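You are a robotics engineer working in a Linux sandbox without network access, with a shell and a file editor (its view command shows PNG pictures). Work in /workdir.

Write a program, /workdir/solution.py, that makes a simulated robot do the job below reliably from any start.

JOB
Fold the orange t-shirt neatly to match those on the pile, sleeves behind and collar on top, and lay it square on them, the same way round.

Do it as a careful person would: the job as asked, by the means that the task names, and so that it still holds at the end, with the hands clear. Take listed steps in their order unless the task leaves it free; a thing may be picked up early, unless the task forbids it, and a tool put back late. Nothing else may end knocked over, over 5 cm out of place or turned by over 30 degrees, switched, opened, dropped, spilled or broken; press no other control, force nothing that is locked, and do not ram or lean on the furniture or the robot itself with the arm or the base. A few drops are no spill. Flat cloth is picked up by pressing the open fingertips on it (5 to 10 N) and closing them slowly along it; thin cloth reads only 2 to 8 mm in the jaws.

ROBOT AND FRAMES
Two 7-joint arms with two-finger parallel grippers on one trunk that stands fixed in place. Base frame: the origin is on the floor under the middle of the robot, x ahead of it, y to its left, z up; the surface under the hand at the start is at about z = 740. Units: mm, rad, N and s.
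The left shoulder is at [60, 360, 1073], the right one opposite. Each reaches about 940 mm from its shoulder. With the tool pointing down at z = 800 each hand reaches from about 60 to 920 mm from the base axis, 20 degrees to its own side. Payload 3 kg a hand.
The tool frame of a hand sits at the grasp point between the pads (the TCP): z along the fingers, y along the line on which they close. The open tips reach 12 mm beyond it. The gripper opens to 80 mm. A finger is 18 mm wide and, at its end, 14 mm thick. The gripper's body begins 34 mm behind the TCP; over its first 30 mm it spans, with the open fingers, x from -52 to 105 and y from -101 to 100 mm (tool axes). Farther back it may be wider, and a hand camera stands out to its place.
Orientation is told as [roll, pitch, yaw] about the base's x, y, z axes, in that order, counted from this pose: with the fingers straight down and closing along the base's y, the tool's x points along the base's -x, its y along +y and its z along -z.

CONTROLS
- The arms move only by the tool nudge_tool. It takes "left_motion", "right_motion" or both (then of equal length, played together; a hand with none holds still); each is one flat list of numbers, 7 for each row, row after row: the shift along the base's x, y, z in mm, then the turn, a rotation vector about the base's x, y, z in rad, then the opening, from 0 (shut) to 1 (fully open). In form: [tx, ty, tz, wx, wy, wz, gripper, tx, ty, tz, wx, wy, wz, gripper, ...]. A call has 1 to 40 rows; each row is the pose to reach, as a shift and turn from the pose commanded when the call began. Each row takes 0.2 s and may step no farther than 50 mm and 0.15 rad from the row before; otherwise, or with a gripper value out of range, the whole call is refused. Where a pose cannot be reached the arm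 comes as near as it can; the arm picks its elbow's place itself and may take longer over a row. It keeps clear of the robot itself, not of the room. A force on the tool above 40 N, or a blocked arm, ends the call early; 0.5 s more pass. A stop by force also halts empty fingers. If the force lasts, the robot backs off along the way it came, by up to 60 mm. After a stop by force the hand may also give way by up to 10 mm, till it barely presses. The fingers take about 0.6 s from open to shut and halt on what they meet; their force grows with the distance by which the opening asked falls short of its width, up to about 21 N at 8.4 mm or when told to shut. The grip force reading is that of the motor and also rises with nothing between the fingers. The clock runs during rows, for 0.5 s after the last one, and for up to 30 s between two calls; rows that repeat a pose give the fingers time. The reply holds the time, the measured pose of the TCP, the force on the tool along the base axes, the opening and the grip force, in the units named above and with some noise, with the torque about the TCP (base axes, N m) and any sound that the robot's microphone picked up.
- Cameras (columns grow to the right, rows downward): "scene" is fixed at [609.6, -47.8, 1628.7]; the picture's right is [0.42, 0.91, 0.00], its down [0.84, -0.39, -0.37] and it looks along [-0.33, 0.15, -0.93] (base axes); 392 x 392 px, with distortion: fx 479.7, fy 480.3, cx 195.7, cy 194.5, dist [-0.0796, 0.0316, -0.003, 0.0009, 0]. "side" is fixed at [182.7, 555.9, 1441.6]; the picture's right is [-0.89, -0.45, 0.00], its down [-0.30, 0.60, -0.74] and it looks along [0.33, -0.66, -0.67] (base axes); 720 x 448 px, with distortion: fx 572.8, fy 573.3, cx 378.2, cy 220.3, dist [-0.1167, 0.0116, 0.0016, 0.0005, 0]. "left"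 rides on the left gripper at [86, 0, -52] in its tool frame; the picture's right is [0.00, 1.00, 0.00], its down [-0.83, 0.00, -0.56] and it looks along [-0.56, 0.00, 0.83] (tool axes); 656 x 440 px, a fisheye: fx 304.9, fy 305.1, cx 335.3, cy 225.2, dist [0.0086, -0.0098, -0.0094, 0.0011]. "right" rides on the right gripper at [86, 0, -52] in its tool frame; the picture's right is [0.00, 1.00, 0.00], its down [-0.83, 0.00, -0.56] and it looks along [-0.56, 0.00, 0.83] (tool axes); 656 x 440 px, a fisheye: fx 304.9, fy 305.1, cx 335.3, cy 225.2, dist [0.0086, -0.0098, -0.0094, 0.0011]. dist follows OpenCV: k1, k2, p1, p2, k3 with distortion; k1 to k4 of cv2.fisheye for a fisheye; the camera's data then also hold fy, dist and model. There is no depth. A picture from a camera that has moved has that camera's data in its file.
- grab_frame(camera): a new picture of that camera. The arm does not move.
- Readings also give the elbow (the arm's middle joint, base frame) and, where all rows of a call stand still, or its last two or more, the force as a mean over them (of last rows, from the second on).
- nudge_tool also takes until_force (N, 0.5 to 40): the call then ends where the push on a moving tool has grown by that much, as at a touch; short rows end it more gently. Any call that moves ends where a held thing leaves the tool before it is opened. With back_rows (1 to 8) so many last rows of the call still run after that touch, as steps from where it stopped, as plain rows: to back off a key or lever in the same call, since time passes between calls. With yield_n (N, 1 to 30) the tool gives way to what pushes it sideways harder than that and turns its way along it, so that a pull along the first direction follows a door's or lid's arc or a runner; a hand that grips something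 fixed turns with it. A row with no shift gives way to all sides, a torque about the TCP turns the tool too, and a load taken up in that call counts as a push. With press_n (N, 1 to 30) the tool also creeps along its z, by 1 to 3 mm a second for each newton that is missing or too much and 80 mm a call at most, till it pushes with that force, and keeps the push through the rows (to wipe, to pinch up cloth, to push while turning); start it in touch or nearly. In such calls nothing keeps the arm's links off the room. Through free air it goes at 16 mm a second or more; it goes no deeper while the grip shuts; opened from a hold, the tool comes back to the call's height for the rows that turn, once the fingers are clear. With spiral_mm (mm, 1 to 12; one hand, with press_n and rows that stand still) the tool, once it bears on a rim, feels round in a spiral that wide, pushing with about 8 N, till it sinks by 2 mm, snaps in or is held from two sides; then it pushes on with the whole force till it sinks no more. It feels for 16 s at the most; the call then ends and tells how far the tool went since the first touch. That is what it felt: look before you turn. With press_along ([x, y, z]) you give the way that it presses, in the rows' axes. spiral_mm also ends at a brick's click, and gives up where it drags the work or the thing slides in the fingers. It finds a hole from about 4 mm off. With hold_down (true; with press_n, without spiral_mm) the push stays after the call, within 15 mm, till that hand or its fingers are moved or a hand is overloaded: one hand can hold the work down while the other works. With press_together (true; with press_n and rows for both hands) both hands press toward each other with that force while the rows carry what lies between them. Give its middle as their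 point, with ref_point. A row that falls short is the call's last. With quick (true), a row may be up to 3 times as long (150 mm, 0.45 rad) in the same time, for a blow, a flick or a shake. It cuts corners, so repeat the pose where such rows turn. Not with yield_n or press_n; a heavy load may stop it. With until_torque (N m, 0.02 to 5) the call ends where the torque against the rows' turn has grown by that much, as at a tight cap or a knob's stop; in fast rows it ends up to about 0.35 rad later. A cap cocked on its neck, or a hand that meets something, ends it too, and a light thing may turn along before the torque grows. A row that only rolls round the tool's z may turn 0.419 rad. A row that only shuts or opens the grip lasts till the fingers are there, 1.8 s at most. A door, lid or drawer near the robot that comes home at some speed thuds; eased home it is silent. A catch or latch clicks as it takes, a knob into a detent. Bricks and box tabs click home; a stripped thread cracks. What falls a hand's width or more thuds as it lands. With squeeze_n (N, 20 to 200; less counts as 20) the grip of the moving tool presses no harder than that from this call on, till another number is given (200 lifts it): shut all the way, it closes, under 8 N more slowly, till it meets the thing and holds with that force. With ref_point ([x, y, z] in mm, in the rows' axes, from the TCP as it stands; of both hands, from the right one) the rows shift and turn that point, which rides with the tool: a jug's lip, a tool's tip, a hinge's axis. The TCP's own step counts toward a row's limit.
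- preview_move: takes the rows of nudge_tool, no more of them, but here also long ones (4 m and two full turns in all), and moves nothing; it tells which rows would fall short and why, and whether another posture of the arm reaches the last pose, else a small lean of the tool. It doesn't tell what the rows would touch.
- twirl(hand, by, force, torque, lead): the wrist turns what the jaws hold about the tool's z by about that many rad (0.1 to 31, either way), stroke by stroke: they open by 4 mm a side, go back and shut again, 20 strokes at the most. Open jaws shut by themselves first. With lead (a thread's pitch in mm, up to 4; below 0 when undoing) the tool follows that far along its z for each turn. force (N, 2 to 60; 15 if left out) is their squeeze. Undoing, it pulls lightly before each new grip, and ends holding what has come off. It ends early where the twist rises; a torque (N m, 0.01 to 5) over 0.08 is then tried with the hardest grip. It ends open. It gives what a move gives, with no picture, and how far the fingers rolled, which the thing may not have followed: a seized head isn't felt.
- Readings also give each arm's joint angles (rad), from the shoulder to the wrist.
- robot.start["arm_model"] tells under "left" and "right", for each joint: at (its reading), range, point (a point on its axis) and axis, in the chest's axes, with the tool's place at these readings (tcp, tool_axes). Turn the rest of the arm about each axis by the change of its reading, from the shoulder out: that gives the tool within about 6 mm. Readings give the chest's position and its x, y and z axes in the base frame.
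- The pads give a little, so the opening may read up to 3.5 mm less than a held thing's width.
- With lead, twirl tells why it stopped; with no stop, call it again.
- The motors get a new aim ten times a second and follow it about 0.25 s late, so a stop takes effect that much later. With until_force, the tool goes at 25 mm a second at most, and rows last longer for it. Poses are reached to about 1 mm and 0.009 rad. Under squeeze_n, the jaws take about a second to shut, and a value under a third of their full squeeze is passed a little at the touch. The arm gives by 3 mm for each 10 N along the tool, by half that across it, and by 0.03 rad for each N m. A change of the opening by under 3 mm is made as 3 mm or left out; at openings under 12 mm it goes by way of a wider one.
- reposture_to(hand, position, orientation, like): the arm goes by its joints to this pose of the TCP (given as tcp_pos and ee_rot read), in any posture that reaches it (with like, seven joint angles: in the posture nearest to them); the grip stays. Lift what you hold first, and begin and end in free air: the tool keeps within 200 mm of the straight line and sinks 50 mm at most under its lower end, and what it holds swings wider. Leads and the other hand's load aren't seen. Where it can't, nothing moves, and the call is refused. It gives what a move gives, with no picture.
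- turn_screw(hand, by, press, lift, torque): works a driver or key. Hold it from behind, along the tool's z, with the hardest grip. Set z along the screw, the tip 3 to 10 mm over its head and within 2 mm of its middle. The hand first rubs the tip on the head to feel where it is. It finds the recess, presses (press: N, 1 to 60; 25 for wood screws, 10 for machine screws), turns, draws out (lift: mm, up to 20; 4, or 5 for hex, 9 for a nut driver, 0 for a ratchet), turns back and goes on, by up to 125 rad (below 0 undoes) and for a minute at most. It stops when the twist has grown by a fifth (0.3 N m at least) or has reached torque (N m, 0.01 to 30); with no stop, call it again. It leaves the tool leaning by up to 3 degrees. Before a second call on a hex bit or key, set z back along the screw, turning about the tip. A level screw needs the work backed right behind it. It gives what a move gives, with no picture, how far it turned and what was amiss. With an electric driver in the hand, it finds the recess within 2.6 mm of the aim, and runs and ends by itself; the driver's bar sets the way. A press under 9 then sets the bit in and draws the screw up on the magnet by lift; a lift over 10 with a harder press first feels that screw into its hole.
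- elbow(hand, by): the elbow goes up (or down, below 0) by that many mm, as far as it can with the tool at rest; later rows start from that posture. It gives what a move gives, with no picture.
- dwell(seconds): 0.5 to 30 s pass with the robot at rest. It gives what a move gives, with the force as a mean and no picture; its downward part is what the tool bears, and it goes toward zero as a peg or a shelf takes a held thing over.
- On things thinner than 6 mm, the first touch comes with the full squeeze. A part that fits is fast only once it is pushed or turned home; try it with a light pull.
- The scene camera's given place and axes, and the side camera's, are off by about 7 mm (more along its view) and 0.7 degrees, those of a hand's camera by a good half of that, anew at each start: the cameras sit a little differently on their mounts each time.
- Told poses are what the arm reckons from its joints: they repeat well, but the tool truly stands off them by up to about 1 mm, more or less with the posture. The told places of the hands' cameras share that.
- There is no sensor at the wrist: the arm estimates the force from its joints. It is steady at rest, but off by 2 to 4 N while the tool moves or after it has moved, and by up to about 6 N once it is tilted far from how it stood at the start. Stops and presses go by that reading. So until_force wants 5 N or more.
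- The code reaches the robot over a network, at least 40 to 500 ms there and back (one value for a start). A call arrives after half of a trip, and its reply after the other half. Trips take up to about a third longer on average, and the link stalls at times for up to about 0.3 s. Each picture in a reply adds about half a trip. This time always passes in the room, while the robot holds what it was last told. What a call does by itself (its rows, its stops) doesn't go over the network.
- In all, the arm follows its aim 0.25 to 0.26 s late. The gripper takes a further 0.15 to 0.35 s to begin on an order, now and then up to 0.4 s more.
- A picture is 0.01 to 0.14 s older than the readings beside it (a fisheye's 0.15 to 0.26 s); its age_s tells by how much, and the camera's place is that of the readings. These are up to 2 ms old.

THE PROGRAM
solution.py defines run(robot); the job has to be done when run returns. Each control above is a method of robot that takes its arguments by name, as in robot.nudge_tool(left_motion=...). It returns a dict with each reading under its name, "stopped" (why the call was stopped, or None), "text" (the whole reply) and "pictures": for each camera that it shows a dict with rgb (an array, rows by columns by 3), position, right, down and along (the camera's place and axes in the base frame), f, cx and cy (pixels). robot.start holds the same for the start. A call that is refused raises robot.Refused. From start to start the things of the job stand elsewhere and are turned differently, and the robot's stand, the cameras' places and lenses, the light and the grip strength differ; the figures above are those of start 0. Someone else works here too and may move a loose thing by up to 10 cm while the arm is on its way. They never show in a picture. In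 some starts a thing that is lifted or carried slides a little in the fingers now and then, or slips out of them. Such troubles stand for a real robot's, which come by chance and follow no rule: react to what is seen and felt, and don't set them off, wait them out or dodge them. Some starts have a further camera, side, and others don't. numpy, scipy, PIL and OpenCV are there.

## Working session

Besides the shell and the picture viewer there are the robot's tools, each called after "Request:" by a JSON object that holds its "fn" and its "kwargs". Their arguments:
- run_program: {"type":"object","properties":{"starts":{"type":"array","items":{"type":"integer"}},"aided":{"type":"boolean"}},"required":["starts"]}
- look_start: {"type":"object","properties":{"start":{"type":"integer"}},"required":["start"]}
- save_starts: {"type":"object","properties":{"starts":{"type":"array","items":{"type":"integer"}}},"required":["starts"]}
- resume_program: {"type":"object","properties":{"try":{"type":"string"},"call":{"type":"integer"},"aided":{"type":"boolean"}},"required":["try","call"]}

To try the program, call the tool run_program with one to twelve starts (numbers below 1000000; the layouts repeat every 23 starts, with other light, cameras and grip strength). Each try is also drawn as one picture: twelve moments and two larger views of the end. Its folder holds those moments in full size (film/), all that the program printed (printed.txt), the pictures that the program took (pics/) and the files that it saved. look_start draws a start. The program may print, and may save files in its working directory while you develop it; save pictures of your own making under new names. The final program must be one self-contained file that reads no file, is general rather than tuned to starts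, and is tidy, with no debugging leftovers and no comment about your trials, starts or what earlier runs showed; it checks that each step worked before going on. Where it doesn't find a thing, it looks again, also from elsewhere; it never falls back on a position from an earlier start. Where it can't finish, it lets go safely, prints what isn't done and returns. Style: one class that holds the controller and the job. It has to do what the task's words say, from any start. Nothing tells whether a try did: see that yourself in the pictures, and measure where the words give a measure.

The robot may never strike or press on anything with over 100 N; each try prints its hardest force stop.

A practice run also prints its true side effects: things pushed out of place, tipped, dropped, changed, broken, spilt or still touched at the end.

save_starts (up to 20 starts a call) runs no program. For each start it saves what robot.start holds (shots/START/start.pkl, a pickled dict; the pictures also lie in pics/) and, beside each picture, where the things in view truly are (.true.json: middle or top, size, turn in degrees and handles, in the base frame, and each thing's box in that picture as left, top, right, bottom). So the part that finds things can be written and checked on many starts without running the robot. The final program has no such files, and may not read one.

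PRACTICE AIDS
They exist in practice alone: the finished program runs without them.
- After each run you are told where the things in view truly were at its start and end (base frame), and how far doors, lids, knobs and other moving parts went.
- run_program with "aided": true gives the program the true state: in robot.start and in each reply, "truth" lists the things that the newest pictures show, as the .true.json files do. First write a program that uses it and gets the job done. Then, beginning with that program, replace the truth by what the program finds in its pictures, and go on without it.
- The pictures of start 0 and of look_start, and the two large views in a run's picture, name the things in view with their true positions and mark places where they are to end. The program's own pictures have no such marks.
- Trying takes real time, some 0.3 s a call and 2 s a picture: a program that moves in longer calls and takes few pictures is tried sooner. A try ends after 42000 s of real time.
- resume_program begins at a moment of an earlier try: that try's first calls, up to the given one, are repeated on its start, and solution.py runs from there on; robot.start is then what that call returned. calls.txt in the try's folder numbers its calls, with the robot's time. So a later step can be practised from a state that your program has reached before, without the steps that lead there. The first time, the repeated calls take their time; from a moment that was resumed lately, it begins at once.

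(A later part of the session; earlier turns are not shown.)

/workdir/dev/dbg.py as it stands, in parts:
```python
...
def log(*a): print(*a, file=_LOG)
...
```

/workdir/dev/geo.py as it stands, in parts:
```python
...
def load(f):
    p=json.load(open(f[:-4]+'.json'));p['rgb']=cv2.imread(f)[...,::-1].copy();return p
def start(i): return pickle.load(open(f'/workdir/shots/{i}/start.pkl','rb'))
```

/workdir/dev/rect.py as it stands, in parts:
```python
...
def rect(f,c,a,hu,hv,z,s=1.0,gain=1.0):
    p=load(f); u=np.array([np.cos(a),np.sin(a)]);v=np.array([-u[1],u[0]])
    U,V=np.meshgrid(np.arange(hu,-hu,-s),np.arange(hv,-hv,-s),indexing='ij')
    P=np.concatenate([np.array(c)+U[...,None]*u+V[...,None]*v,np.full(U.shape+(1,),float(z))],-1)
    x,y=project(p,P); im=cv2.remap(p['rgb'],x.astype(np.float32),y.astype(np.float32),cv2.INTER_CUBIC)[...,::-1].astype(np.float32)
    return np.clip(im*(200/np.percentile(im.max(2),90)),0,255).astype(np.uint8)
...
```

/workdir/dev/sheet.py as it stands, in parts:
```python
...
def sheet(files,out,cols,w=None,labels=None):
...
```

View /workdir/runs/011_start0/film.png

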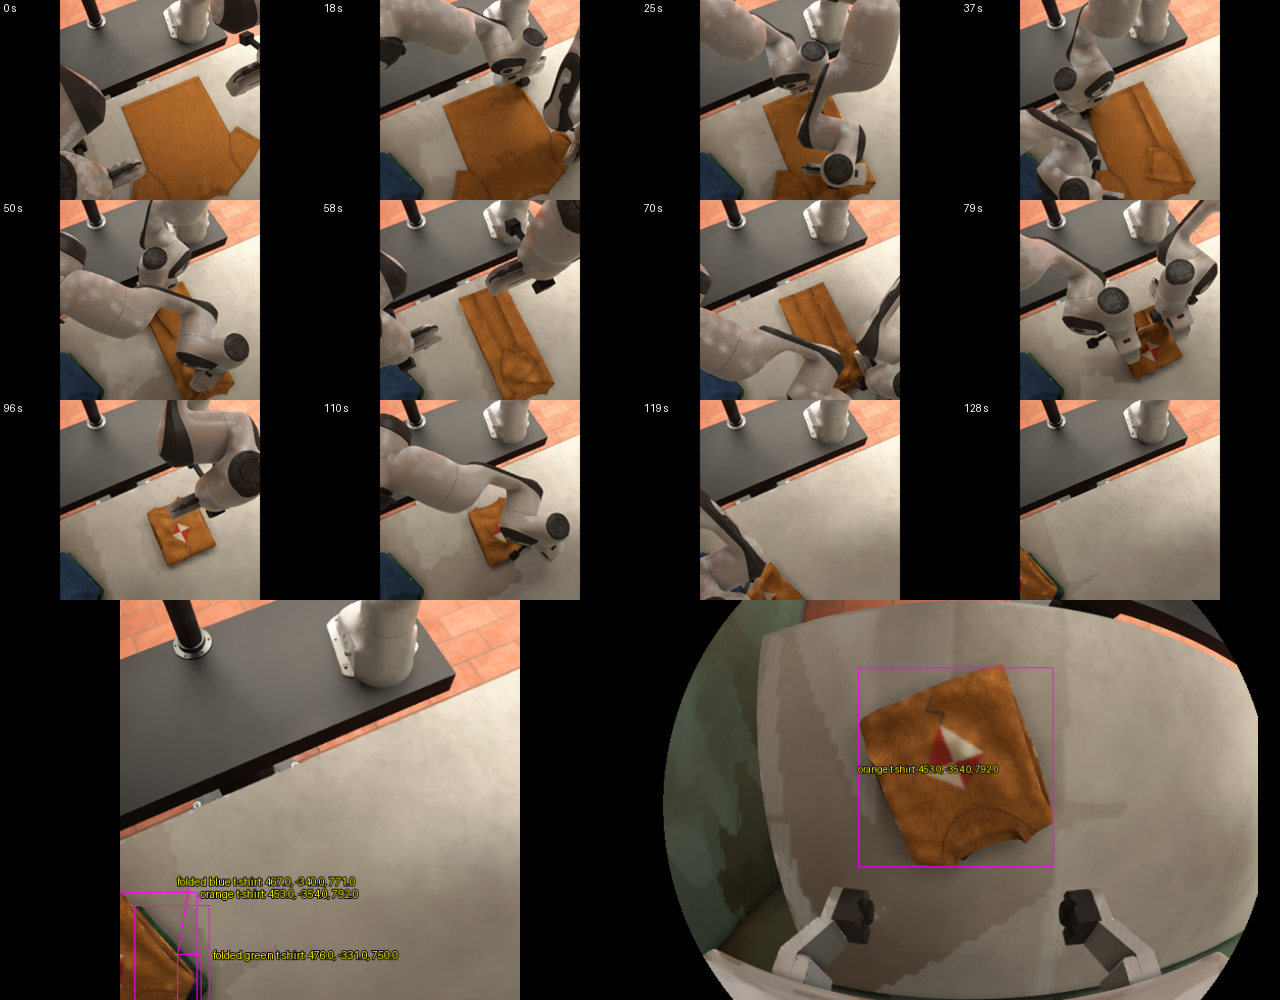

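```bash
cd /workdir && cat dev/rect.py dev/stage.py dev/sheet.py; grep -E "survey|MISSED|TROUBLE|drift|pinched|laid|TEXT" runs/011_start22/log.txt | cut -c1-260 | head -70
```

```text
import sys,glob,re; sys.path.insert(0,'/workdir/dev')
from geo import *; from sheet import sheet
def rect(f,c,a,hu,hv,z,s=1.0,gain=1.0):
    p=load(f); u=np.array([np.cos(a),np.sin(a)]);v=np.array([-u[1],u[0]])
    U,V=np.meshgrid(np.arange(hu,-hu,-s),np.arange(hv,-hv,-s),indexing='ij')
    P=np.concatenate([np.array(c)+U[...,None]*u+V[...,None]*v,np.full(U.shape+(1,),float(z))],-1)
    x,y=project(p,P); im=cv2.remap(p['rgb'],x.astype(np.float32),y.astype(np.float32),cv2.INTER_CUBIC)[...,::-1].astype(np.float32)
    return np.clip(im*(200/np.percentile(im.max(2),90)),0,255).astype(np.uint8)
def high(d,cam):
    return [f for f in sorted(glob.glob(f'{d}/pics/*_{cam}.png'))[1:] if load(f)['position'][2]>1060 and load(f)['along'][2]<-0.85]
import sys; sys.path.insert(0,'/workdir/dev')
from rect import *; from col import truth
import ast
def truths(d):
    return [ast.literal_eval(l.split('TRUTH ')[1]) for l in open(d+'/log.txt') if "TRUTH {'name': 'orange" in l]
if __name__=='__main__':
    run=sys.argv[1];k=int(sys.argv[2]);ims=[];lab=[];hu=int(sys.argv[3])
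    for s in map(int,sys.argv[4:]):
        d=f'runs/{run}_start{s}';T=truths(d)
        o=truth(s%23)['orange t-shirt'];c=np.array(o['own_corners'])[:,:2];O=(c[0]+c[1])/2;ax=np.array(o['neck'][:2])-O;a=np.arctan2(ax[1],ax[0])
        F=high(d,'left')
        if len(F)>k and len(T)>k:
            ims.append(rect(F[k],T[k]['centre'][:2],a,hu,125,752,0.85 if hu>200 else 0.7));lab.append(f's{s} top {T[k]["top_z"]}')
    sheet(ims,'/tmp/a.png',min(6 if hu>200 else 4,len(ims)),None,lab)
import sys,cv2,numpy as np,os
def sheet(files,out,cols,w=None,labels=None):
    ims=[]
    for i,f in enumerate(files):
        im=cv2.imread(f) if isinstance(f,str) else f
        if im is None: im=np.zeros((100,100,3),np.uint8)
        if w: im=cv2.resize(im,(w,int(im.shape[0]*w/im.shape[1])),interpolation=cv2.INTER_AREA)
        im=im.copy()
        l=labels[i] if labels else (f[-28:] if isinstance(f,str) else str(i))
        cv2.putText(im,l,(3,14),cv2.FONT_HERSHEY_SIMPLEX,0.45,(0,255,255),1)
        ims.append(im)
    H=max(i.shape[0] for i in ims);W=max(i.shape[1] for i in ims)
    rows=(len(ims)+cols-1)//cols
    S=np.zeros((rows*H,cols*W,3),np.uint8)
    for k,im in enumerate(ims):
        r,c=divmod(k,cols);S[r*H:r*H+im.shape[0],c*W:c*W+im.shape[1]]=im
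    cv2.imwrite(out,S)
if __name__=='__main__':
    sheet(sys.argv[4:],sys.argv[1],int(sys.argv[2]),int(sys.argv[3]) or None)
   survey {'origin': [313.5, 167.5], 'angle': -3.4, 'scale': 0.983, 'creases': {}, 'misfit': 2.0, 'jut': 2.9, 'stage': 0} [-16.  -6.]
   drift right [ 5.7 -4.6] 0.4 128
   drift left [8.4 2.8] 1.0 204
   pinched right left
   laid right left
   survey {'origin': [313.8, 173.1], 'angle': -3.5, 'scale': 0.983, 'creases': {1: [90.5, 90.3]}, 'misfit': 2.4, 'jut': 1.8, 'stage': 1} [-10. -44.]
   drift left [ 2.8 -2.4] 0.6 118
   drift right [ 5.4 -8.7] 1.0 222
   pinched left right
   TEXT ['right hand out of reach, approached as far as the arm can: row 7 (row 7: joint 1 at its end (1 is at the shoulder); short by 24.0 mm and 0.105 rad)']
   TROUBLE a hand fell short of its place
   TEXT ['right hand out of reach, approached as far as the arm can: row 3 (row 3: joint 1, 2 at its end (1 is at the shoulder); short by 10.0 mm and 0.0 rad)']
   survey {'origin': [313.6, 172.2], 'angle': -2.9, 'scale': 0.983, 'creases': {1: [91.6, 82.6]}, 'misfit': 9.0, 'jut': 2.0, 'stage': 1} [-10.  -5.]
   drift left [ 2.7 -1.2] 0.8 116
   drift right [ 4.5 -8.1] 1.4 129
   pinched left right
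   MISSED right
   drift right [ 3.  -9.3] 1.1 126
   pinched right
   MISSED right
   drift right [ 4.7 -9.6] 1.3 147
   pinched right
   MISSED right
   TROUBLE the fingers closed on nothing
   survey {'origin': [313.5, 170.5], 'angle': -3.1, 'scale': 0.983, 'creases': {1: [90.8, 85.1]}, 'misfit': 8.1, 'jut': 2.3, 'stage': 1} [-9. -9.]
   drift left [3.5 0.7] 1.0 112
   drift right [ 3.5 -6.5] 1.5 126
   pinched left right
   MISSED right
   drift right [ 2.7 -6.9] 1.0 124
   pinched right
   MISSED right
   drift right [ 3.1 -7.2] 1.1 149
   pinched right
   MISSED right
   TROUBLE the fingers closed on nothing
   survey {'origin': [312.7, 167.9], 'angle': -2.6, 'scale': 0.983, 'creases': {1: [91.3, 84.6]}, 'misfit': 7.9, 'jut': 2.2, 'stage': 1} [-10.  -7.]
   drift left [ 3.1 -0.8] 0.8 113
   drift right [ 3.5 -7. ] 1.3 128
   pinched left right
   MISSED right
   drift right [ 2.8 -7.2] 1.1 126
   pinched right
   MISSED right
   drift right [ 5.3 -8.4] 1.2 149
   pinched right
   MISSED right
   TROUBLE the fingers closed on nothing
   survey {'origin': [313.0, 168.5], 'angle': -2.7, 'scale': 0.983, 'creases': {1: [90.7, 85.0]}, 'misfit': 8.7, 'jut': 2.9, 'stage': 1} [-8. -7.]
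   drift left [2.9 1.1] 0.9 113
   drift right [ 3.9 -7.7] 1.3 128
   pinched left right
   MISSED right
   drift right [ 4.  -7.4] 1.1 124
   pinched right
   MISSED right
   drift right [ 5.1 -8.3] 1.3 151
   pinched right
   MISSED right
   TROUBLE the fingers closed on nothing
   survey {'origin': [313.3, 166.3], 'angle': -2.2, 'scale': 0.983, 'creases': {1: [91.6, 83.8]}, 'misfit': 10.6, 'jut': 3.4, 'stage': 1} [-9. -8.]
   drift left [ 3.8 -0.7] 1.9 114
   drift right [ 2.6 -7.1] 1.2 129
   pinched left right
   MISSED right
   drift right [ 2.6 -7.5] 1.0 127
   pinched right
   MISSED right
   drift right [ 4.5 -7.2] 1.0 148
   pinched right
```

View /workdir/runs/011_start22/film.png

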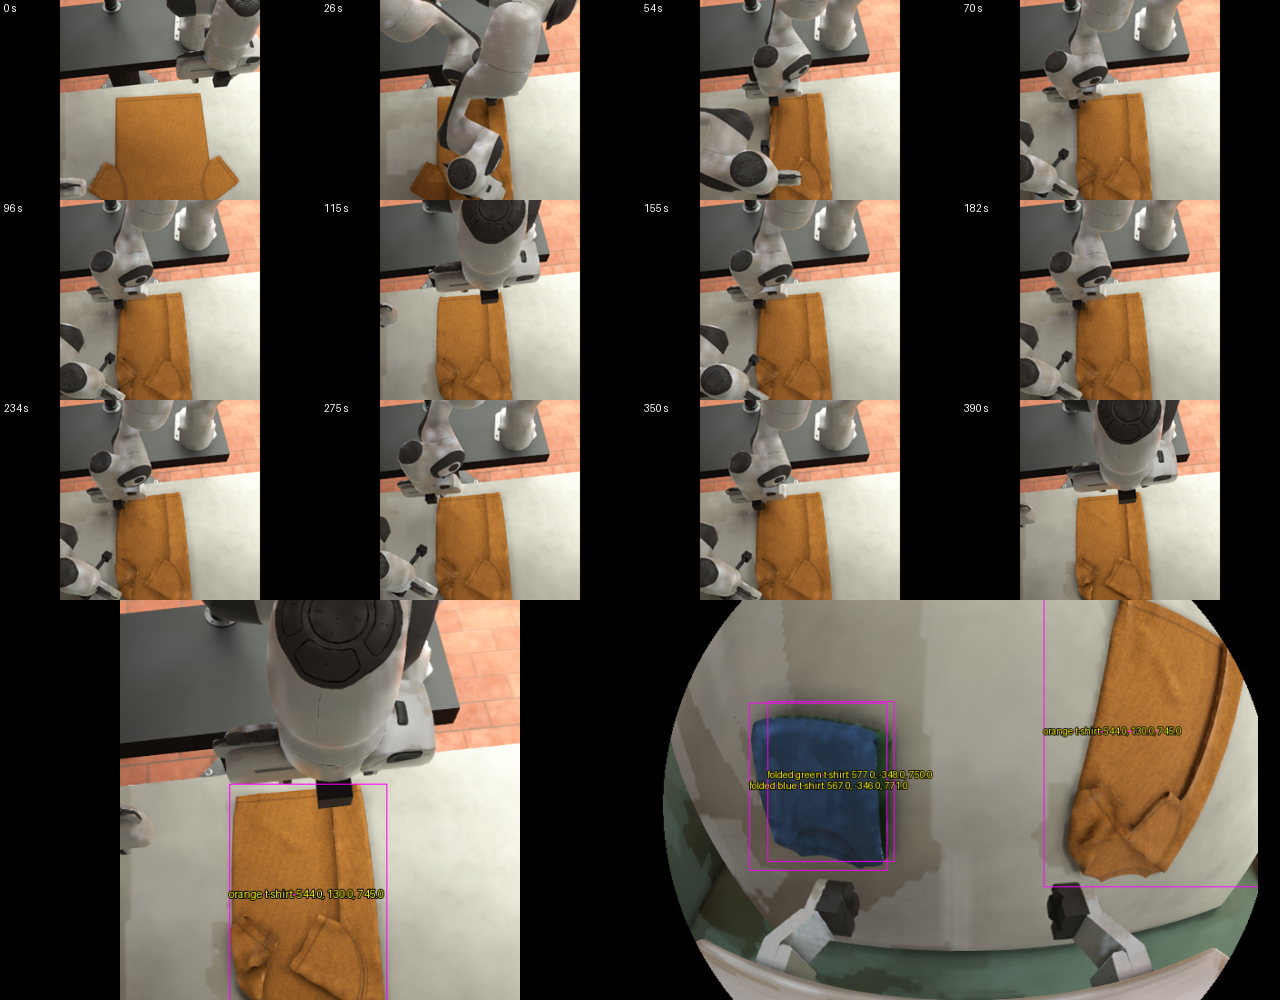

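```bash
cd /workdir && grep -v TRUTH runs/011_start22/log.txt | sed -n 1,60p | cut -c1-330; echo; grep -v TRUTH runs/010_start22/log.txt | sed -n 20,50p | cut -c1-330; python3 - <<'E'
import pickle
s=pickle.load(open('/workdir/shots/22/start.pkl','rb'))
for h in('left','right'):
    m=s['arm_model'][h]; print(h, m if not isinstance(m,dict) else {k:v for k,v in m.items()})
E
```

```text
variant 22 {'span': 44, 'roll': np.float64(0.13962634015954636)} 0.3839724354387525 65
#2 t=2.3 real=7 rows=6  | l [481.5, 193.0, 1139.4] r[0, 10, 0] Fz0.1 w80.0 g0 j[0.1, -0.2, 0.2, 2.1, 0.1, 1.4, 0.3] | r [629.6, -359.8, 1042.4] r[0, 19, 0] Fz-0.7 w80.0 g0 j[0.0, 0.3, -0.0, 1.7, 0.0, 1.5, -0.0]
#3 grab_frame {'camera': 'left'}
   survey {'origin': [313.5, 167.5], 'angle': -3.4, 'scale': 0.983, 'creases': {}, 'misfit': 2.0, 'jut': 2.9, 'stage': 0} [-16.  -6.]
#4 grab_frame {'camera': 'right'}
#6 t=9.4 real=30 rows=29  | l [644.3, 382.7, 807.4] r[-4, 0, 28] Fz-0.8 w34.0 g0 j[-0.0, 0.5, -0.0, 2.1, 0.1, 0.5, 0.3] | r [345.1, 320.6, 806.8] r[-4, 0, -3] Fz-0.6 w33.8 g0 j[1.0, 1.0, 0.2, 1.2, -0.3, 1.0, 1.4]
#7 grab_frame {'camera': 'right'}
   drift right [ 5.7 -4.6] 0.4 128
#8 grab_frame {'camera': 'left'}
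   drift left [8.4 2.8] 1.0 204
#10 t=11.4 real=48 rows=3  | l [652.5, 385.9, 758.7] r[-4, 0, 28] Fz-1.2 w34.0 g0 j[-0.0, 0.7, 0.0, 2.0, 0.2, 0.4, 0.3] | r [349.9, 316.7, 758.1] r[-4, 0, -3] Fz-0.2 w33.8 g0 j[1.0, 1.1, 0.2, 1.2, -0.3, 1.0, 1.4]
#11 t=19.6 real=373 rows=26  | l [661.4, 371.7, 754.0] r[-4, 0, 28] Fz10.2 w4.2 g15 j[-0.0, 0.7, -0.0, 2.0, 0.2, 0.4, 0.3] | r [349.1, 303.6, 754.4] r[-4, 0, -3] Fz7.6 w4.7 g21 j[1.0, 1.0, 0.2, 1.3, -0.3, 0.9, 1.4]
#12 t=21.2 real=438 rows=5  | l [660.1, 371.5, 757.5] r[-4, 0, 28] Fz-0.7 w4.1 g14 j[-0.0, 0.7, -0.0, 2.0, 0.2, 0.4, 0.3] | r [349.7, 301.2, 757.7] r[-4, 0, -3] Fz-0.7 w4.6 g20 j[1.0, 1.0, 0.2, 1.3, -0.3, 0.9, 1.4]
   pinched right left
#13 t=24.5 real=573 rows=13  | l [645.7, 124.4, 761.4] r[5, 3, -34] Fz1.4 w3.8 g14 j[0.3, 0.7, 0.1, 1.8, -0.3, 0.6, 0.0] | r [343.7, 215.5, 765.7] r[6, 0, -3] Fz-0.7 w4.6 g21 j[0.9, 0.7, 0.2, 1.9, -0.3, 0.4, 1.3]
   laid right left
#14 t=25.7 real=617 rows=1  | l [645.5, 124.5, 761.3] r[5, 3, -35] Fz1.3 w25.9 g0 j[0.3, 0.7, 0.1, 1.8, -0.3, 0.6, -0.0] | r [343.7, 215.5, 765.8] r[6, 0, -3] Fz-0.9 w25.4 g0 j[0.9, 0.7, 0.2, 1.9, -0.3, 0.4, 1.3]
#15 t=27.8 real=679 rows=7  | l [619.2, 87.9, 816.4] r[5, 3, -35] Fz-0.1 w25.9 g0 j[0.4, 0.6, 0.1, 1.9, -0.3, 0.7, 0.0] | r [340.9, 170.3, 820.6] r[6, 0, -3] Fz-0.3 w25.4 g0 j[0.8, 0.5, 0.3, 2.1, -0.2, 0.5, 1.3]
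#17 t=33.5 real=698 rows=17  | l [472.7, 164.6, 1134.4] r[0, 10, 0] Fz-0.8 w79.9 g0 j[0.2, -0.2, 0.2, 2.1, 0.1, 1.4, 0.4] | r [479.0, -166.0, 979.5] r[1, 0, 0] Fz-0.4 w79.6 g0 j[1.6, -0.3, -1.2, 2.5, -0.4, 0.9, 0.7]
#18 grab_frame {'camera': 'left'}
   survey {'origin': [313.8, 173.1], 'angle': -3.5, 'scale': 0.983, 'creases': {1: [90.5, 90.3]}, 'misfit': 2.4, 'jut': 1.8, 'stage': 1} [-10. -44.]
#20 t=37.8 real=713 rows=15  | l [324.4, 17.2, 802.6] r[4, 0, -3] Fz0.9 w33.8 g0 j[0.5, 0.3, 0.3, 2.6, -0.4, 0.4, 1.2] | r [615.6, -79.5, 806.9] r[4, 0, -35] Fz0.6 w34.3 g0 j[2.7, -0.9, -2.2, 1.9, -1.0, 0.8, 1.7]
#21 grab_frame {'camera': 'left'}
   drift left [ 2.8 -2.4] 0.6 118
#22 grab_frame {'camera': 'right'}
   drift right [ 5.4 -8.7] 1.0 222
#24 t=39.7 real=733 rows=3  | l [327.4, 13.9, 754.6] r[4, 0, -3] Fz4.2 w33.7 g0 j[0.6, 0.4, 0.2, 2.5, -0.5, 0.3, 1.3] | r [621.6, -88.6, 758.4] r[4, 0, -35] Fz-0.1 w34.3 g0 j[2.7, -1.0, -2.3, 1.9, -1.1, 0.8, 1.7]
#25 t=49.0 real=1076 rows=26  | l [328.7, 27.7, 754.0] r[4, 0, -4] Fz8.9 w3.6 g21 j[0.6, 0.4, 0.2, 2.5, -0.5, 0.3, 1.2] | r [630.6, -75.6, 755.7] r[4, 0, -35] Fz7.7 w2.5 g21 j[2.8, -1.1, -2.3, 1.8, -1.1, 0.8, 1.7]
#26 t=50.6 real=1165 rows=5  | l [328.3, 30.1, 758.1] r[4, 0, -4] Fz-1.1 w3.5 g21 j[0.6, 0.4, 0.2, 2.5, -0.5, 0.3, 1.2] | r [630.0, -75.7, 760.1] r[4, 0, -35] Fz-0.4 w2.5 g21 j[2.8, -1.1, -2.3, 1.8, -1.1, 0.8, 1.7]
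   pinched left right
#27 t=53.0 real=1271 rows=13  | l [332.3, 78.7, 792.4] r[0, 0, -3] Fz-0.5 w3.5 g21 j[0.4, 0.3, 0.3, 2.7, -0.4, 0.2, 1.0] | r [638.1, 38.0, 852.3] r[0, 0, -6] Fz-0.4 w2.5 g22 j[2.9, -1.6, -1.6, 1.5, -1.6, 1.6, 1.3]
   TEXT ['right hand out of reach, approached as far as the arm can: row 7 (row 7: joint 1 at its end (1 is at the shoulder); short by 24.0 mm and 0.105 rad)']
   TROUBLE a hand fell short of its place
#28 t=54.0 real=1310 rows=2  | l [331.6, 79.2, 771.8] r[0, 0, -4] Fz-0.5 w3.5 g21 j[0.5, 0.3, 0.2, 2.7, -0.5, 0.2, 1.1]
#29 t=55.2 real=1358 rows=4  | r [637.3, 37.5, 796.7] r[0, 0, -6] Fz-0.3 w2.5 g21 j[2.9, -1.7, -1.6, 1.5, -1.7, 1.5, 1.3]
   TEXT ['right hand out of reach, approached as far as the arm can: row 3 (row 3: joint 1, 2 at its end (1 is at the shoulder); short by 10.0 mm and 0.0 rad)']
#30 t=56.4 real=1398 rows=1  | l [331.6, 79.3, 771.9] r[0, 0, -4] Fz-0.8 w39.5 g0 j[0.5, 0.3, 0.2, 2.7, -0.5, 0.2, 1.1]
#31 t=58.0 real=1451 rows=5  | l [331.5, 79.0, 879.7] r[0, 0, -4] Fz-1.0 w39.5 g0 j[0.2, -0.1, 0.6, 2.8, 0.1, 0.5, 0.7]
#32 t=59.3 real=1484 rows=1  | r [637.3, 37.5, 796.8] r[0, 0, -6] Fz0.2 w39.5 g0 j[2.9, -1.7, -1.6, 1.5, -1.7, 1.5, 1.3]
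#33 t=60.7 real=1496 rows=4  | r [637.2, 37.6, 880.3] r[0, 0, -6] Fz-0.9 w39.5 g0 j[2.9, -1.5, -1.6, 1.5, -1.5, 1.5, 1.3]
#35 t=64.1 real=1508 rows=13  | l [474.3, 169.4, 1139.6] r[0, 10, 0] Fz-1.9 w79.4 g0 j[0.1, -0.2, 0.3, 2.1, 0.1, 1.4, 0.3] | r [479.6, -161.6, 980.5] r[0, 0, 0] Fz0.4 w79.4 g0 j[2.1, -1.4, -1.3, 2.3, -1.3, 1.6, 1.3]
#36 grab_frame {'camera': 'left'}
   survey {'origin': [313.6, 172.2], 'angle': -2.9, 'scale': 0.983, 'creases': {1: [91.6, 82.6]}, 'misfit': 9.0, 'jut': 2.0, 'stage': 1} [-10.  -5.]
#38 t=68.5 real=1522 rows=15  | l [327.2, 16.2, 806.5] r[4, 0, -3] Fz1.0 w34.0 g0 j[0.4, 0.3, 0.5, 2.5, -0.5, 0.4, 1.2] | r [618.9, -77.9, 807.7] r[4, 0, -34] Fz-0.6 w34.0 g0 j[2.5, -1.4, -1.8, 1.8, -1.5, 1.3, 1.8]
#39 grab_frame {'camera': 'left'}
   drift left [ 2.7 -1.2] 0.8 116
#40 grab_frame {'camera': 'right'}
   drift right [ 4.5 -8.1] 1.4 129
#42 t=70.4 real=1536 rows=3  | l [329.7, 14.4, 758.5] r[4, 0, -3] Fz-0.7 w34.0 g0 j[0.5, 0.5, 0.3, 2.5, -0.7, 0.3, 1.4] | r [622.6, -85.6, 757.8] r[4, 0, -34] Fz1.0 w34.0 g0 j[2.5, -1.5, -1.9, 1.8, -1.6, 1.2, 1.8]
#43 t=77.9 real=1754 rows=26  | l [331.4, 28.6, 754.3] r[4, 0, -3] Fz6.6 w3.7 g21 j[0.5, 0.5, 0.3, 2.5, -0.7, 0.3, 1.4] | r [631.7, -74.3, 754.3] r[4, 0, -34] Fz6.1 w0.0 g17 j[2.6, -1.5, -1.9, 1.8, -1.6, 1.2, 1.8]
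#44 t=79.5 real=1798 rows=5  | l [331.2, 30.6, 758.9] r[4, 0, -3] Fz-1.0 w3.6 g21 j[0.4, 0.4, 0.3, 2.5, -0.7, 0.3, 1.3] | r [631.4, -73.2, 759.8] r[4, 0, -34] Fz-0.8 w0.0 g17 j[2.6, -1.5, -1.9, 1.8, -1.6, 1.2, 1.8]
   pinched left right
   MISSED right
#45 t=80.5 real=1829 rows=2  | r [632.1, -73.4, 785.1] r[4, 0, -34] Fz-0.6 w0.0 g17 j[2.5, -1.5, -1.8, 1.8, -1.5, 1.2, 1.8]
#46 t=82.0 real=1874 rows=2  | r [625.2, -80.7, 805.3] r[4, 0, -34] Fz-0.2 w42.0 g0 j[2.5, -1.4, -1.8, 1.8, -1.5, 1.2, 1.8]
#47 grab_frame {'camera': 'right'}
   drift right [ 3.  -9.3] 1.1 126
#48 t=83.6 real=1926 rows=3  | r [624.7, -82.7, 755.9] r[4, 0, -34] Fz-0.1 w42.0 g0 j[2.5, -1.5, -1.9, 1.8, -1.6, 1.2, 1.8]
#49 t=89.8 real=2141 rows=26  | r [634.6, -67.6, 754.6] r[4, 0, -34] Fz7.6 w0.0 g16 j[2.6, -1.5, -1.9, 1.7, -1.5, 1.2, 1.8]
#50 t=91.4 real=2197 rows=5  | r [634.6, -66.8, 760.3] r[4, 0, -34] Fz-0.5 w0.0 g16 j[2.6, -1.5, -1.9, 1.7, -1.5, 1.2, 1.8]

#17 grab_frame {'camera': 'left'}
{'origin': [313.9, 172.0], 'angle': -3.4, 'scale': 0.985, 'creases': {1: [89.3, 90.2]}, 'misfit': 3.1, 'jut': 1.7}
#18 preview every row is in reach
#19 t=36.9 real=653 rows=15  | l [326.1, 14.4, 807.1] r[4, 0, -3] Fz0.8 w33.7 g0 j[0.5, 0.3, 0.4, 2.5, -0.4, 0.4, 1.2] | r [617.4, -81.2, 807.4] r[4, 0, -35] Fz-0.3 w33.7 g0 j[0.7, 0.6, -0.3, 2.0, 0.4, 0.5, 0.8]
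#20 grab_frame {'camera': 'left'}
   drift left [ 2.6 -2.5] 0.5 118
#21 grab_frame {'camera': 'right'}
   drift right [ 3.2 -7.9] 1.1 223
#22 preview every row is in reach
#23 t=38.8 real=665 rows=3  | l [329.1, 12.0, 758.2] r[4, 0, -3] Fz-0.4 w33.7 g0 j[0.6, 0.4, 0.3, 2.5, -0.6, 0.3, 1.3] | r [621.0, -89.2, 759.3] r[4, 0, -35] Fz-0.3 w33.7 g0 j[0.7, 0.7, -0.2, 1.9, 0.4, 0.5, 0.8]
#24 t=46.5 real=915 rows=26  | l [330.4, 25.9, 754.3] r[4, 0, -3] Fz7.7 w4.2 g17 j[0.6, 0.4, 0.2, 2.5, -0.6, 0.3, 1.3] | r [630.6, -75.9, 753.8] r[4, 0, -35] Fz7.1 w2.8 g21 j[0.7, 0.8, -0.2, 1.9, 0.4, 0.5, 0.8]
#25 t=49.9 real=1053 rows=14  | l [335.1, 116.5, 762.7] r[-6, 0, -3] Fz0.1 w4.0 g16 j[0.3, 0.3, 0.2, 2.8, -0.5, -0.0, 1.0] | r [644.7, 172.8, 767.4] r[-5, -6, 28] Fz0.2 w2.8 g21 j[0.8, 1.2, -0.1, 1.0, -0.0, 0.9, 0.3]
#26 t=51.1 real=1099 rows=1  | l [335.3, 116.3, 762.8] r[-6, 0, -3] Fz-0.4 w26.0 g0 j[0.3, 0.3, 0.2, 2.8, -0.5, -0.0, 1.0] | r [644.8, 172.4, 767.4] r[-5, -6, 28] Fz-0.7 w25.7 g0 j[0.8, 1.2, -0.1, 1.0, -0.0, 0.9, 0.3]
#27 t=53.5 real=1159 rows=7  | l [337.6, 161.3, 818.1] r[-6, 0, -3] Fz-1.5 w26.0 g0 j[-0.6, 0.1, 1.1, 2.9, -0.2, 0.1, 0.7] | r [623.7, 211.8, 822.4] r[-4, -8, 28] Fz0.4 w25.7 g0 j[0.9, 1.1, -0.1, 1.0, -0.0, 0.9, 0.4]
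#28 preview every row is in reach
#29 t=58.1 real=1174 rows=17  | l [476.5, 201.0, 1131.3] r[0, 10, 0] Fz-0.7 w79.4 g0 j[-1.7, 0.5, 2.2, 2.1, -0.3, 1.4, 0.6] | r [478.0, -131.7, 975.7] r[0, 0, 0] Fz-0.3 w80.0 g0 j[0.8, -0.1, -0.3, 2.4, -0.0, 0.8, 0.5]
#30 grab_frame {'camera': 'left'}
{'origin': [314.5, 163.6], 'angle': -3.2, 'length': 432.5, 'width': 184.7, 'taper': 0.1, 'skew': -0.7, 'collar': 0.3, 'jut': 1.7}
collar 0.22 -10
#31 preview every row is in reach
#32 t=62.7 real=1188 rows=18  | l [730.4, 220.3, 804.6] r[-8, -2, -93] Fz0.1 w36.2 g0 j[-0.5, 1.1, 0.9, 1.4, -0.8, 1.1, -1.0] | r [718.8, 63.1, 802.3] r[2, -5, 87] Fz0.1 w36.1 g0 j[0.6, 1.1, -0.0, 1.0, 0.2, 1.0, -1.0]
#33 grab_frame {'camera': 'left'}
   drift left [14.2  0. ] 0.7 129
#34 grab_frame {'camera': 'right'}
   drift right [21.   1.8] 1.7 143
Traceback (most recent call last):
  File "solution.py", line 647, in run
    try: run2(Log(robot))
         ~~~~^^^^^^^^^^^^
  File "solution.py", line 666, in run2
    mid = j.fold_collar(strip, H(36, 28, 8, lean=d([10, 25][V // 6]), landing=18), rise, land)
left {'at': [0.07959, -0.54768, 0.06824, 2.68257, 0.04189, 1.00618, 0.11502], 'range': [[-2.86234, 2.86234], [-1.72788, 1.72788], [-2.86234, 2.86234], [0.10472, 3.03687], [-2.86234, 2.86234], [-0.57596, 3.12414], [-3.64774, 2.07694]], 'point': [[60.0, 360.0, 0.0], [60.0, 360.0, 0.0], [-104.0, 373.1, 269.8], [-34.4, 361.9, 312.6], [331.2, 316.1, 176.7], [331.2, 316.1, 176.7], [418.6, 305.9, 69.7]], 'axis': [[0.0, 0.0, -1.0], [0.0795, 0.9968, 0.0], [0.5191, -0.0414, -0.8537], [0.1373, 0.9899, 0.0355], [-0.8391, 0.0972, 0.5352], [0.1151, 0.9934, 0.0001], [0.0001, -0.0002, 1.0]], 'slides': [False, False, False, False, False, False, False], 'tcp': [418.6, 306.0, -30.3], 'tool_axes': [[-1.0, 0.0004, 0.0001], [0.0004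, 1.0, 0.0002], [-0.0001, 0.0002, -1.0]]}
right {'at': [0.29234, 0.34872, 0.08221, 1.77151, -0.03456, 1.02329, 0.38327], 'range': [[-2.86234, 2.86234], [-1.72788, 1.72788], [-2.86234, 2.86234], [0.10472, 3.03687], [-2.86234, 2.86234], [-0.57596, 3.12414], [-3.64774, 2.07694]], 'point': [[60.0, -360.0, 0.0], [60.0, -360.0, 0.0], [163.4, -328.9, 297.0], [235.4, -300.1, 268.9], [579.8, -162.7, 139.2], [579.8, -162.7, 139.2], [661.2, -129.6, 32.2]], 'axis': [[0.0, 0.0, 1.0], [-0.2883, 0.9575, 0.0], [0.3272, 0.0985, 0.9398], [-0.3613, 0.932, 0.0281], [0.7905, 0.3221, -0.521], [-0.3782, 0.9257, -0.0014], [0.0001, -0.0015, -1.0]], 'slides': [False, False, False, False, False, False, False], 'tcp': [661.3, -129.8, -67.8], 'tool_axes': [[-1.0, -0.0045, -0.0001], [-0.0045, 1.0, -0.0015], [0.0001, -0.0015, -1.0]]}
```

```bash
cd /workdir && cat > dev/final.py <<'E'
import sys; sys.path.insert(0,'/workdir/dev')
from rect import *
import ast
def last_truth(d):
    L=[ast.literal_eval(l.split('TRUTH ')[1]) for l in open(d+'/log.txt') if 'TRUTH' in l]
    o=[t for t in L if t['name'].startswith('orange')][-1]; b=[t for t in L if 'blue' in t['name']][-1]
    return o,b
if __name__=='__main__':
    run=sys.argv[1];ims=[];lab=[]
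    for s in map(int,sys.argv[2:]):
        d=f'runs/{run}_start{s}';o,b=last_truth(d);a=np.radians(b['yaw']+90);c=np.array(b['centre'][:2])
        A=np.array([[np.cos(a),np.sin(a)],[-np.sin(a),np.cos(a)]])
        loc=lambda p:(np.array(p)[...,:2]-c)@A.T
        K=loc(o['corners']);K=K[np.lexsort((K[:,1]>0,K[:,0]>0))]
        print(s,'centre',loc(o['centre']).round(),'corners',K.round().astype(int).tolist(),'neck',loc(o['neck']).round(),'hem',loc(o['own_corners'])[:2].round().astype(int).tolist(),'top',o['top_z'])
        f=sorted(glob.glob(d+'/pics/*_right.png'))[-1]
        im=rect(f,c,a,150,130,795,0.8)
        px=lambda p:(int((130-p[1])/0.8),int((150-p[0])/0.8))
        cv2.rectangle(im,px([114.5,94.5]),px([-114.5,-94.5]),(255,255,0),1)
        for k in K: cv2.circle(im,px(k),2,(0,255,0),-1)
        ims.append(im);lab.append(f's{s} top {o["top_z"]}')
    sheet(ims,'/tmp/a.png',4,None,lab)
E
python3 dev/final.py 011 0 1 3 11 8 12 17 18 19 6 21
```

```text
0 centre [-18.  -8.] corners [[-116, -95], [-116, 88], [82, -102], [88, 86]] neck [95. -7.] hem [[75, 32], [72, -52]] top 812.0
1 centre [-23. -10.] corners [[-117, -100], [-122, 81], [88, -96], [87, 83]] neck [ 91. -12.] hem [[66, 31], [65, -52]] top 811.0
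3 centre [-16. -18.] corners [[-118, -98], [-106, 79], [81, -118], [99, 60]] neck [ 92. -34.] hem [[80, 7], [76, -60]] top 814.0
11 centre [-18. -16.] corners [[-112, -103], [-114, 75], [96, -107], [91, 67]] neck [102. -21.] hem [[63, 25], [62, -53]] top 812.0
8 centre [-21. -19.] corners [[-113, -105], [-117, 74], [90, -104], [90, 81]] neck [ 81. -28.] hem [[87, 14], [87, -46]] top 813.0
12 centre [-21. -21.] corners [[-112, -115], [-119, 68], [93, -105], [72, 81]] neck [ 92. -17.] hem [[72, 23], [74, -55]] top 813.0
17 centre [-21.  -7.] corners [[-124, -83], [-112, 77], [74, -108], [72, 95]] neck [ 90. -27.] hem [[71, 30], [71, -36]] top 817.0
18 centre [-10. -17.] corners [[-110, -105], [-108, 80], [94, -116], [103, 70]] neck [102. -17.] hem [[78, 20], [72, -57]] top 811.0
19 centre [-17. -10.] corners [[-108, -103], [-120, 77], [87, -102], [78, 94]] neck [ 91. -13.] hem [[79, 34], [85, -40]] top 813.0
6 centre [-16. -15.] corners [[-116, -98], [-103, 82], [82, -114], [96, 68]] neck [ 95. -23.] hem [[79, 17], [72, -50]] top 812.0
21 centre [-31.  -1.] corners [[-113, -94], [-131, 82], [79, -80], [63, 95]] neck [78.  4.] hem [[64, 36], [65, -21]] top 812.0
```

View /tmp/a.png

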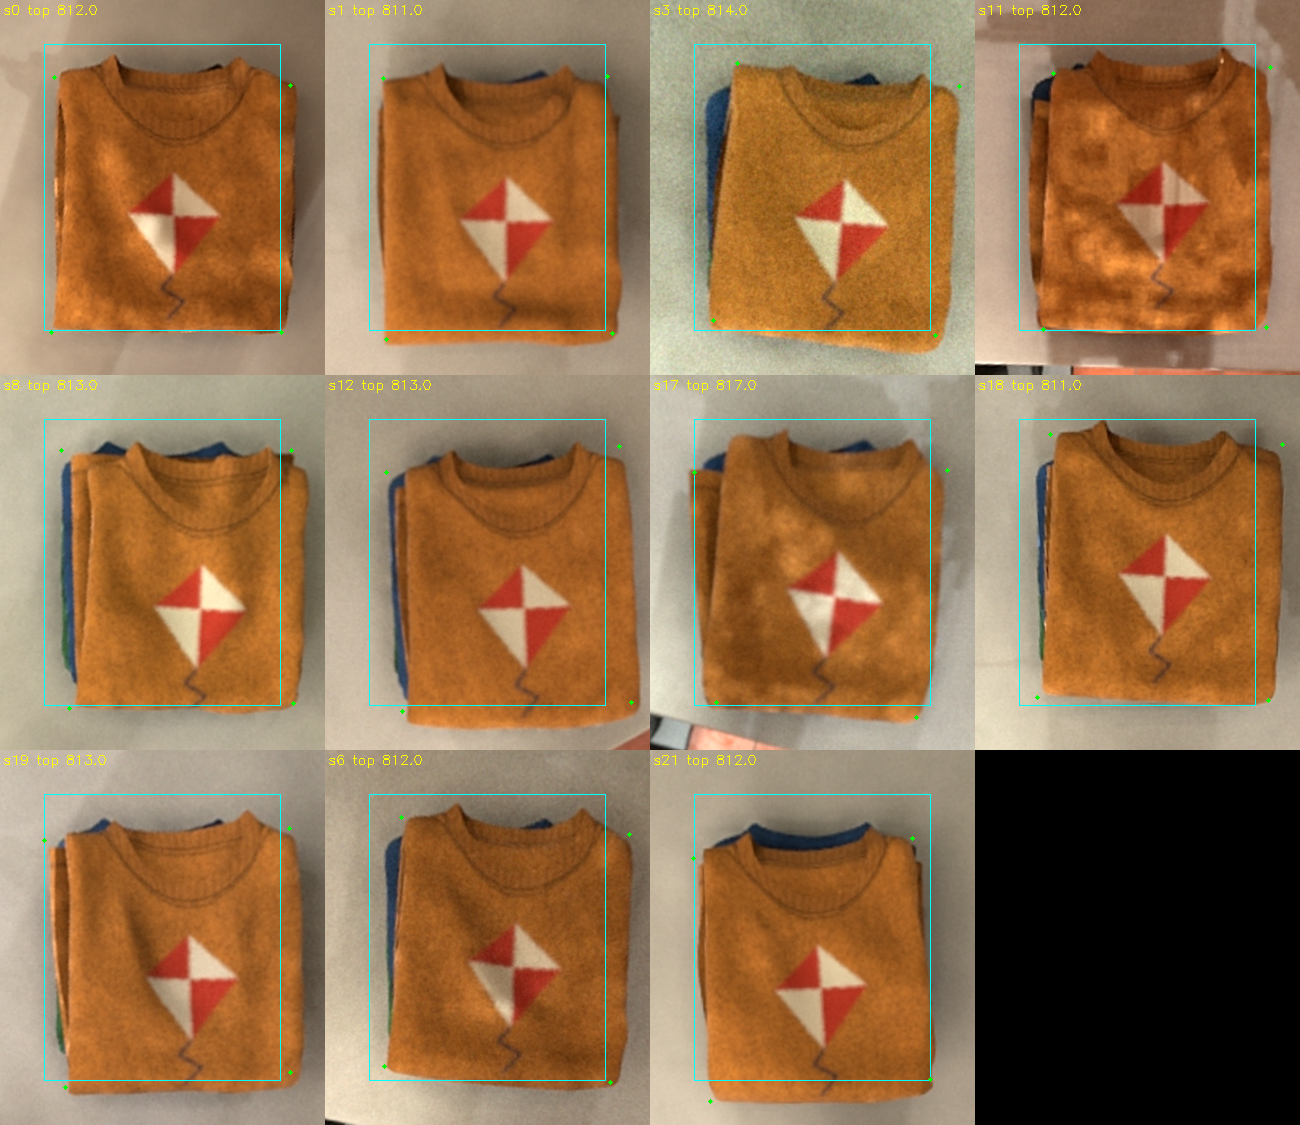

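```bash
cd /workdir && python3 dev/stage.py 011 3 140 0 1 3 11 8 12 17 18 19 6 21 && python3 - <<'E'
import re,glob,ast
import numpy as np
for d in sorted(glob.glob('/workdir/runs/011_start*')):
    out={'l':[],'r':[]}
    for l in open(d+'/log.txt'):
        m=re.match(r'#(\d+) t=',l)
        if not m: continue
        for h,p,j in re.findall(r'\| ([lr]) (\[[^\]]*\]) r.*? j(\[[^\]]*\])',l):
            j=ast.literal_eval(j);p=ast.literal_eval(p)
            if abs(j[2])>0.95: out[h].append('#%s z%d (%.1f %.1f %.1f)'%(m[1],p[2],*j[:3]))
    print(d[-8:],'L',out['l'][:6],'\n     R',out['r'][:6])
E
```

```text
1_start0 L ['#29 z818 (-0.4 0.1 1.1)', '#31 z1137 (-1.5 0.6 2.2)', '#34 z804 (-0.6 1.1 1.0)', '#38 z760 (-0.5 1.2 1.0)', '#39 z755 (-0.5 1.2 1.0)', '#40 z762 (-0.6 1.2 1.0)'] 
     R []
1_start1 L ['#59 z1000 (0.6 -0.4 -1.0)'] 
     R []
_start11 L [] 
     R ['#70 z804 (1.5 0.8 -1.4)', '#72 z804 (1.5 0.8 -1.4)', '#73 z874 (1.7 1.1 -1.8)', '#74 z1037 (1.8 1.0 -2.1)']
_start12 L [] 
     R ['#70 z808 (1.7 1.0 -1.4)', '#72 z808 (1.7 1.0 -1.4)', '#73 z877 (1.8 1.2 -1.8)', '#74 z1042 (1.8 0.9 -2.1)']
_start17 L [] 
     R ['#33 z976 (-0.7 -0.4 1.0)', '#72 z874 (1.4 1.0 -1.8)', '#73 z1039 (1.7 1.0 -2.0)']
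_start18 L [] 
     R []
_start19 L [] 
     R []
_start21 L [] 
     R ['#71 z808 (1.5 0.7 -1.4)', '#73 z808 (1.5 0.7 -1.4)', '#74 z878 (1.9 0.9 -1.9)', '#75 z1043 (1.9 0.7 -2.0)']
_start22 L [] 
     R ['#17 z979 (1.6 -0.3 -1.2)', '#20 z806 (2.7 -0.9 -2.2)', '#24 z758 (2.7 -1.0 -2.3)', '#25 z755 (2.8 -1.1 -2.3)', '#26 z760 (2.8 -1.1 -2.3)', '#27 z852 (2.9 -1.6 -1.6)']
1_start3 L [] 
     R ['#73 z875 (0.5 -0.3 -1.1)', '#74 z1040 (1.2 -0.0 -1.4)']
1_start6 L [] 
     R ['#69 z808 (1.6 0.8 -1.4)', '#71 z808 (1.6 0.8 -1.4)', '#72 z878 (1.8 0.9 -1.9)', '#73 z1043 (1.9 0.8 -2.1)']
1_start8 L [] 
     R []
```

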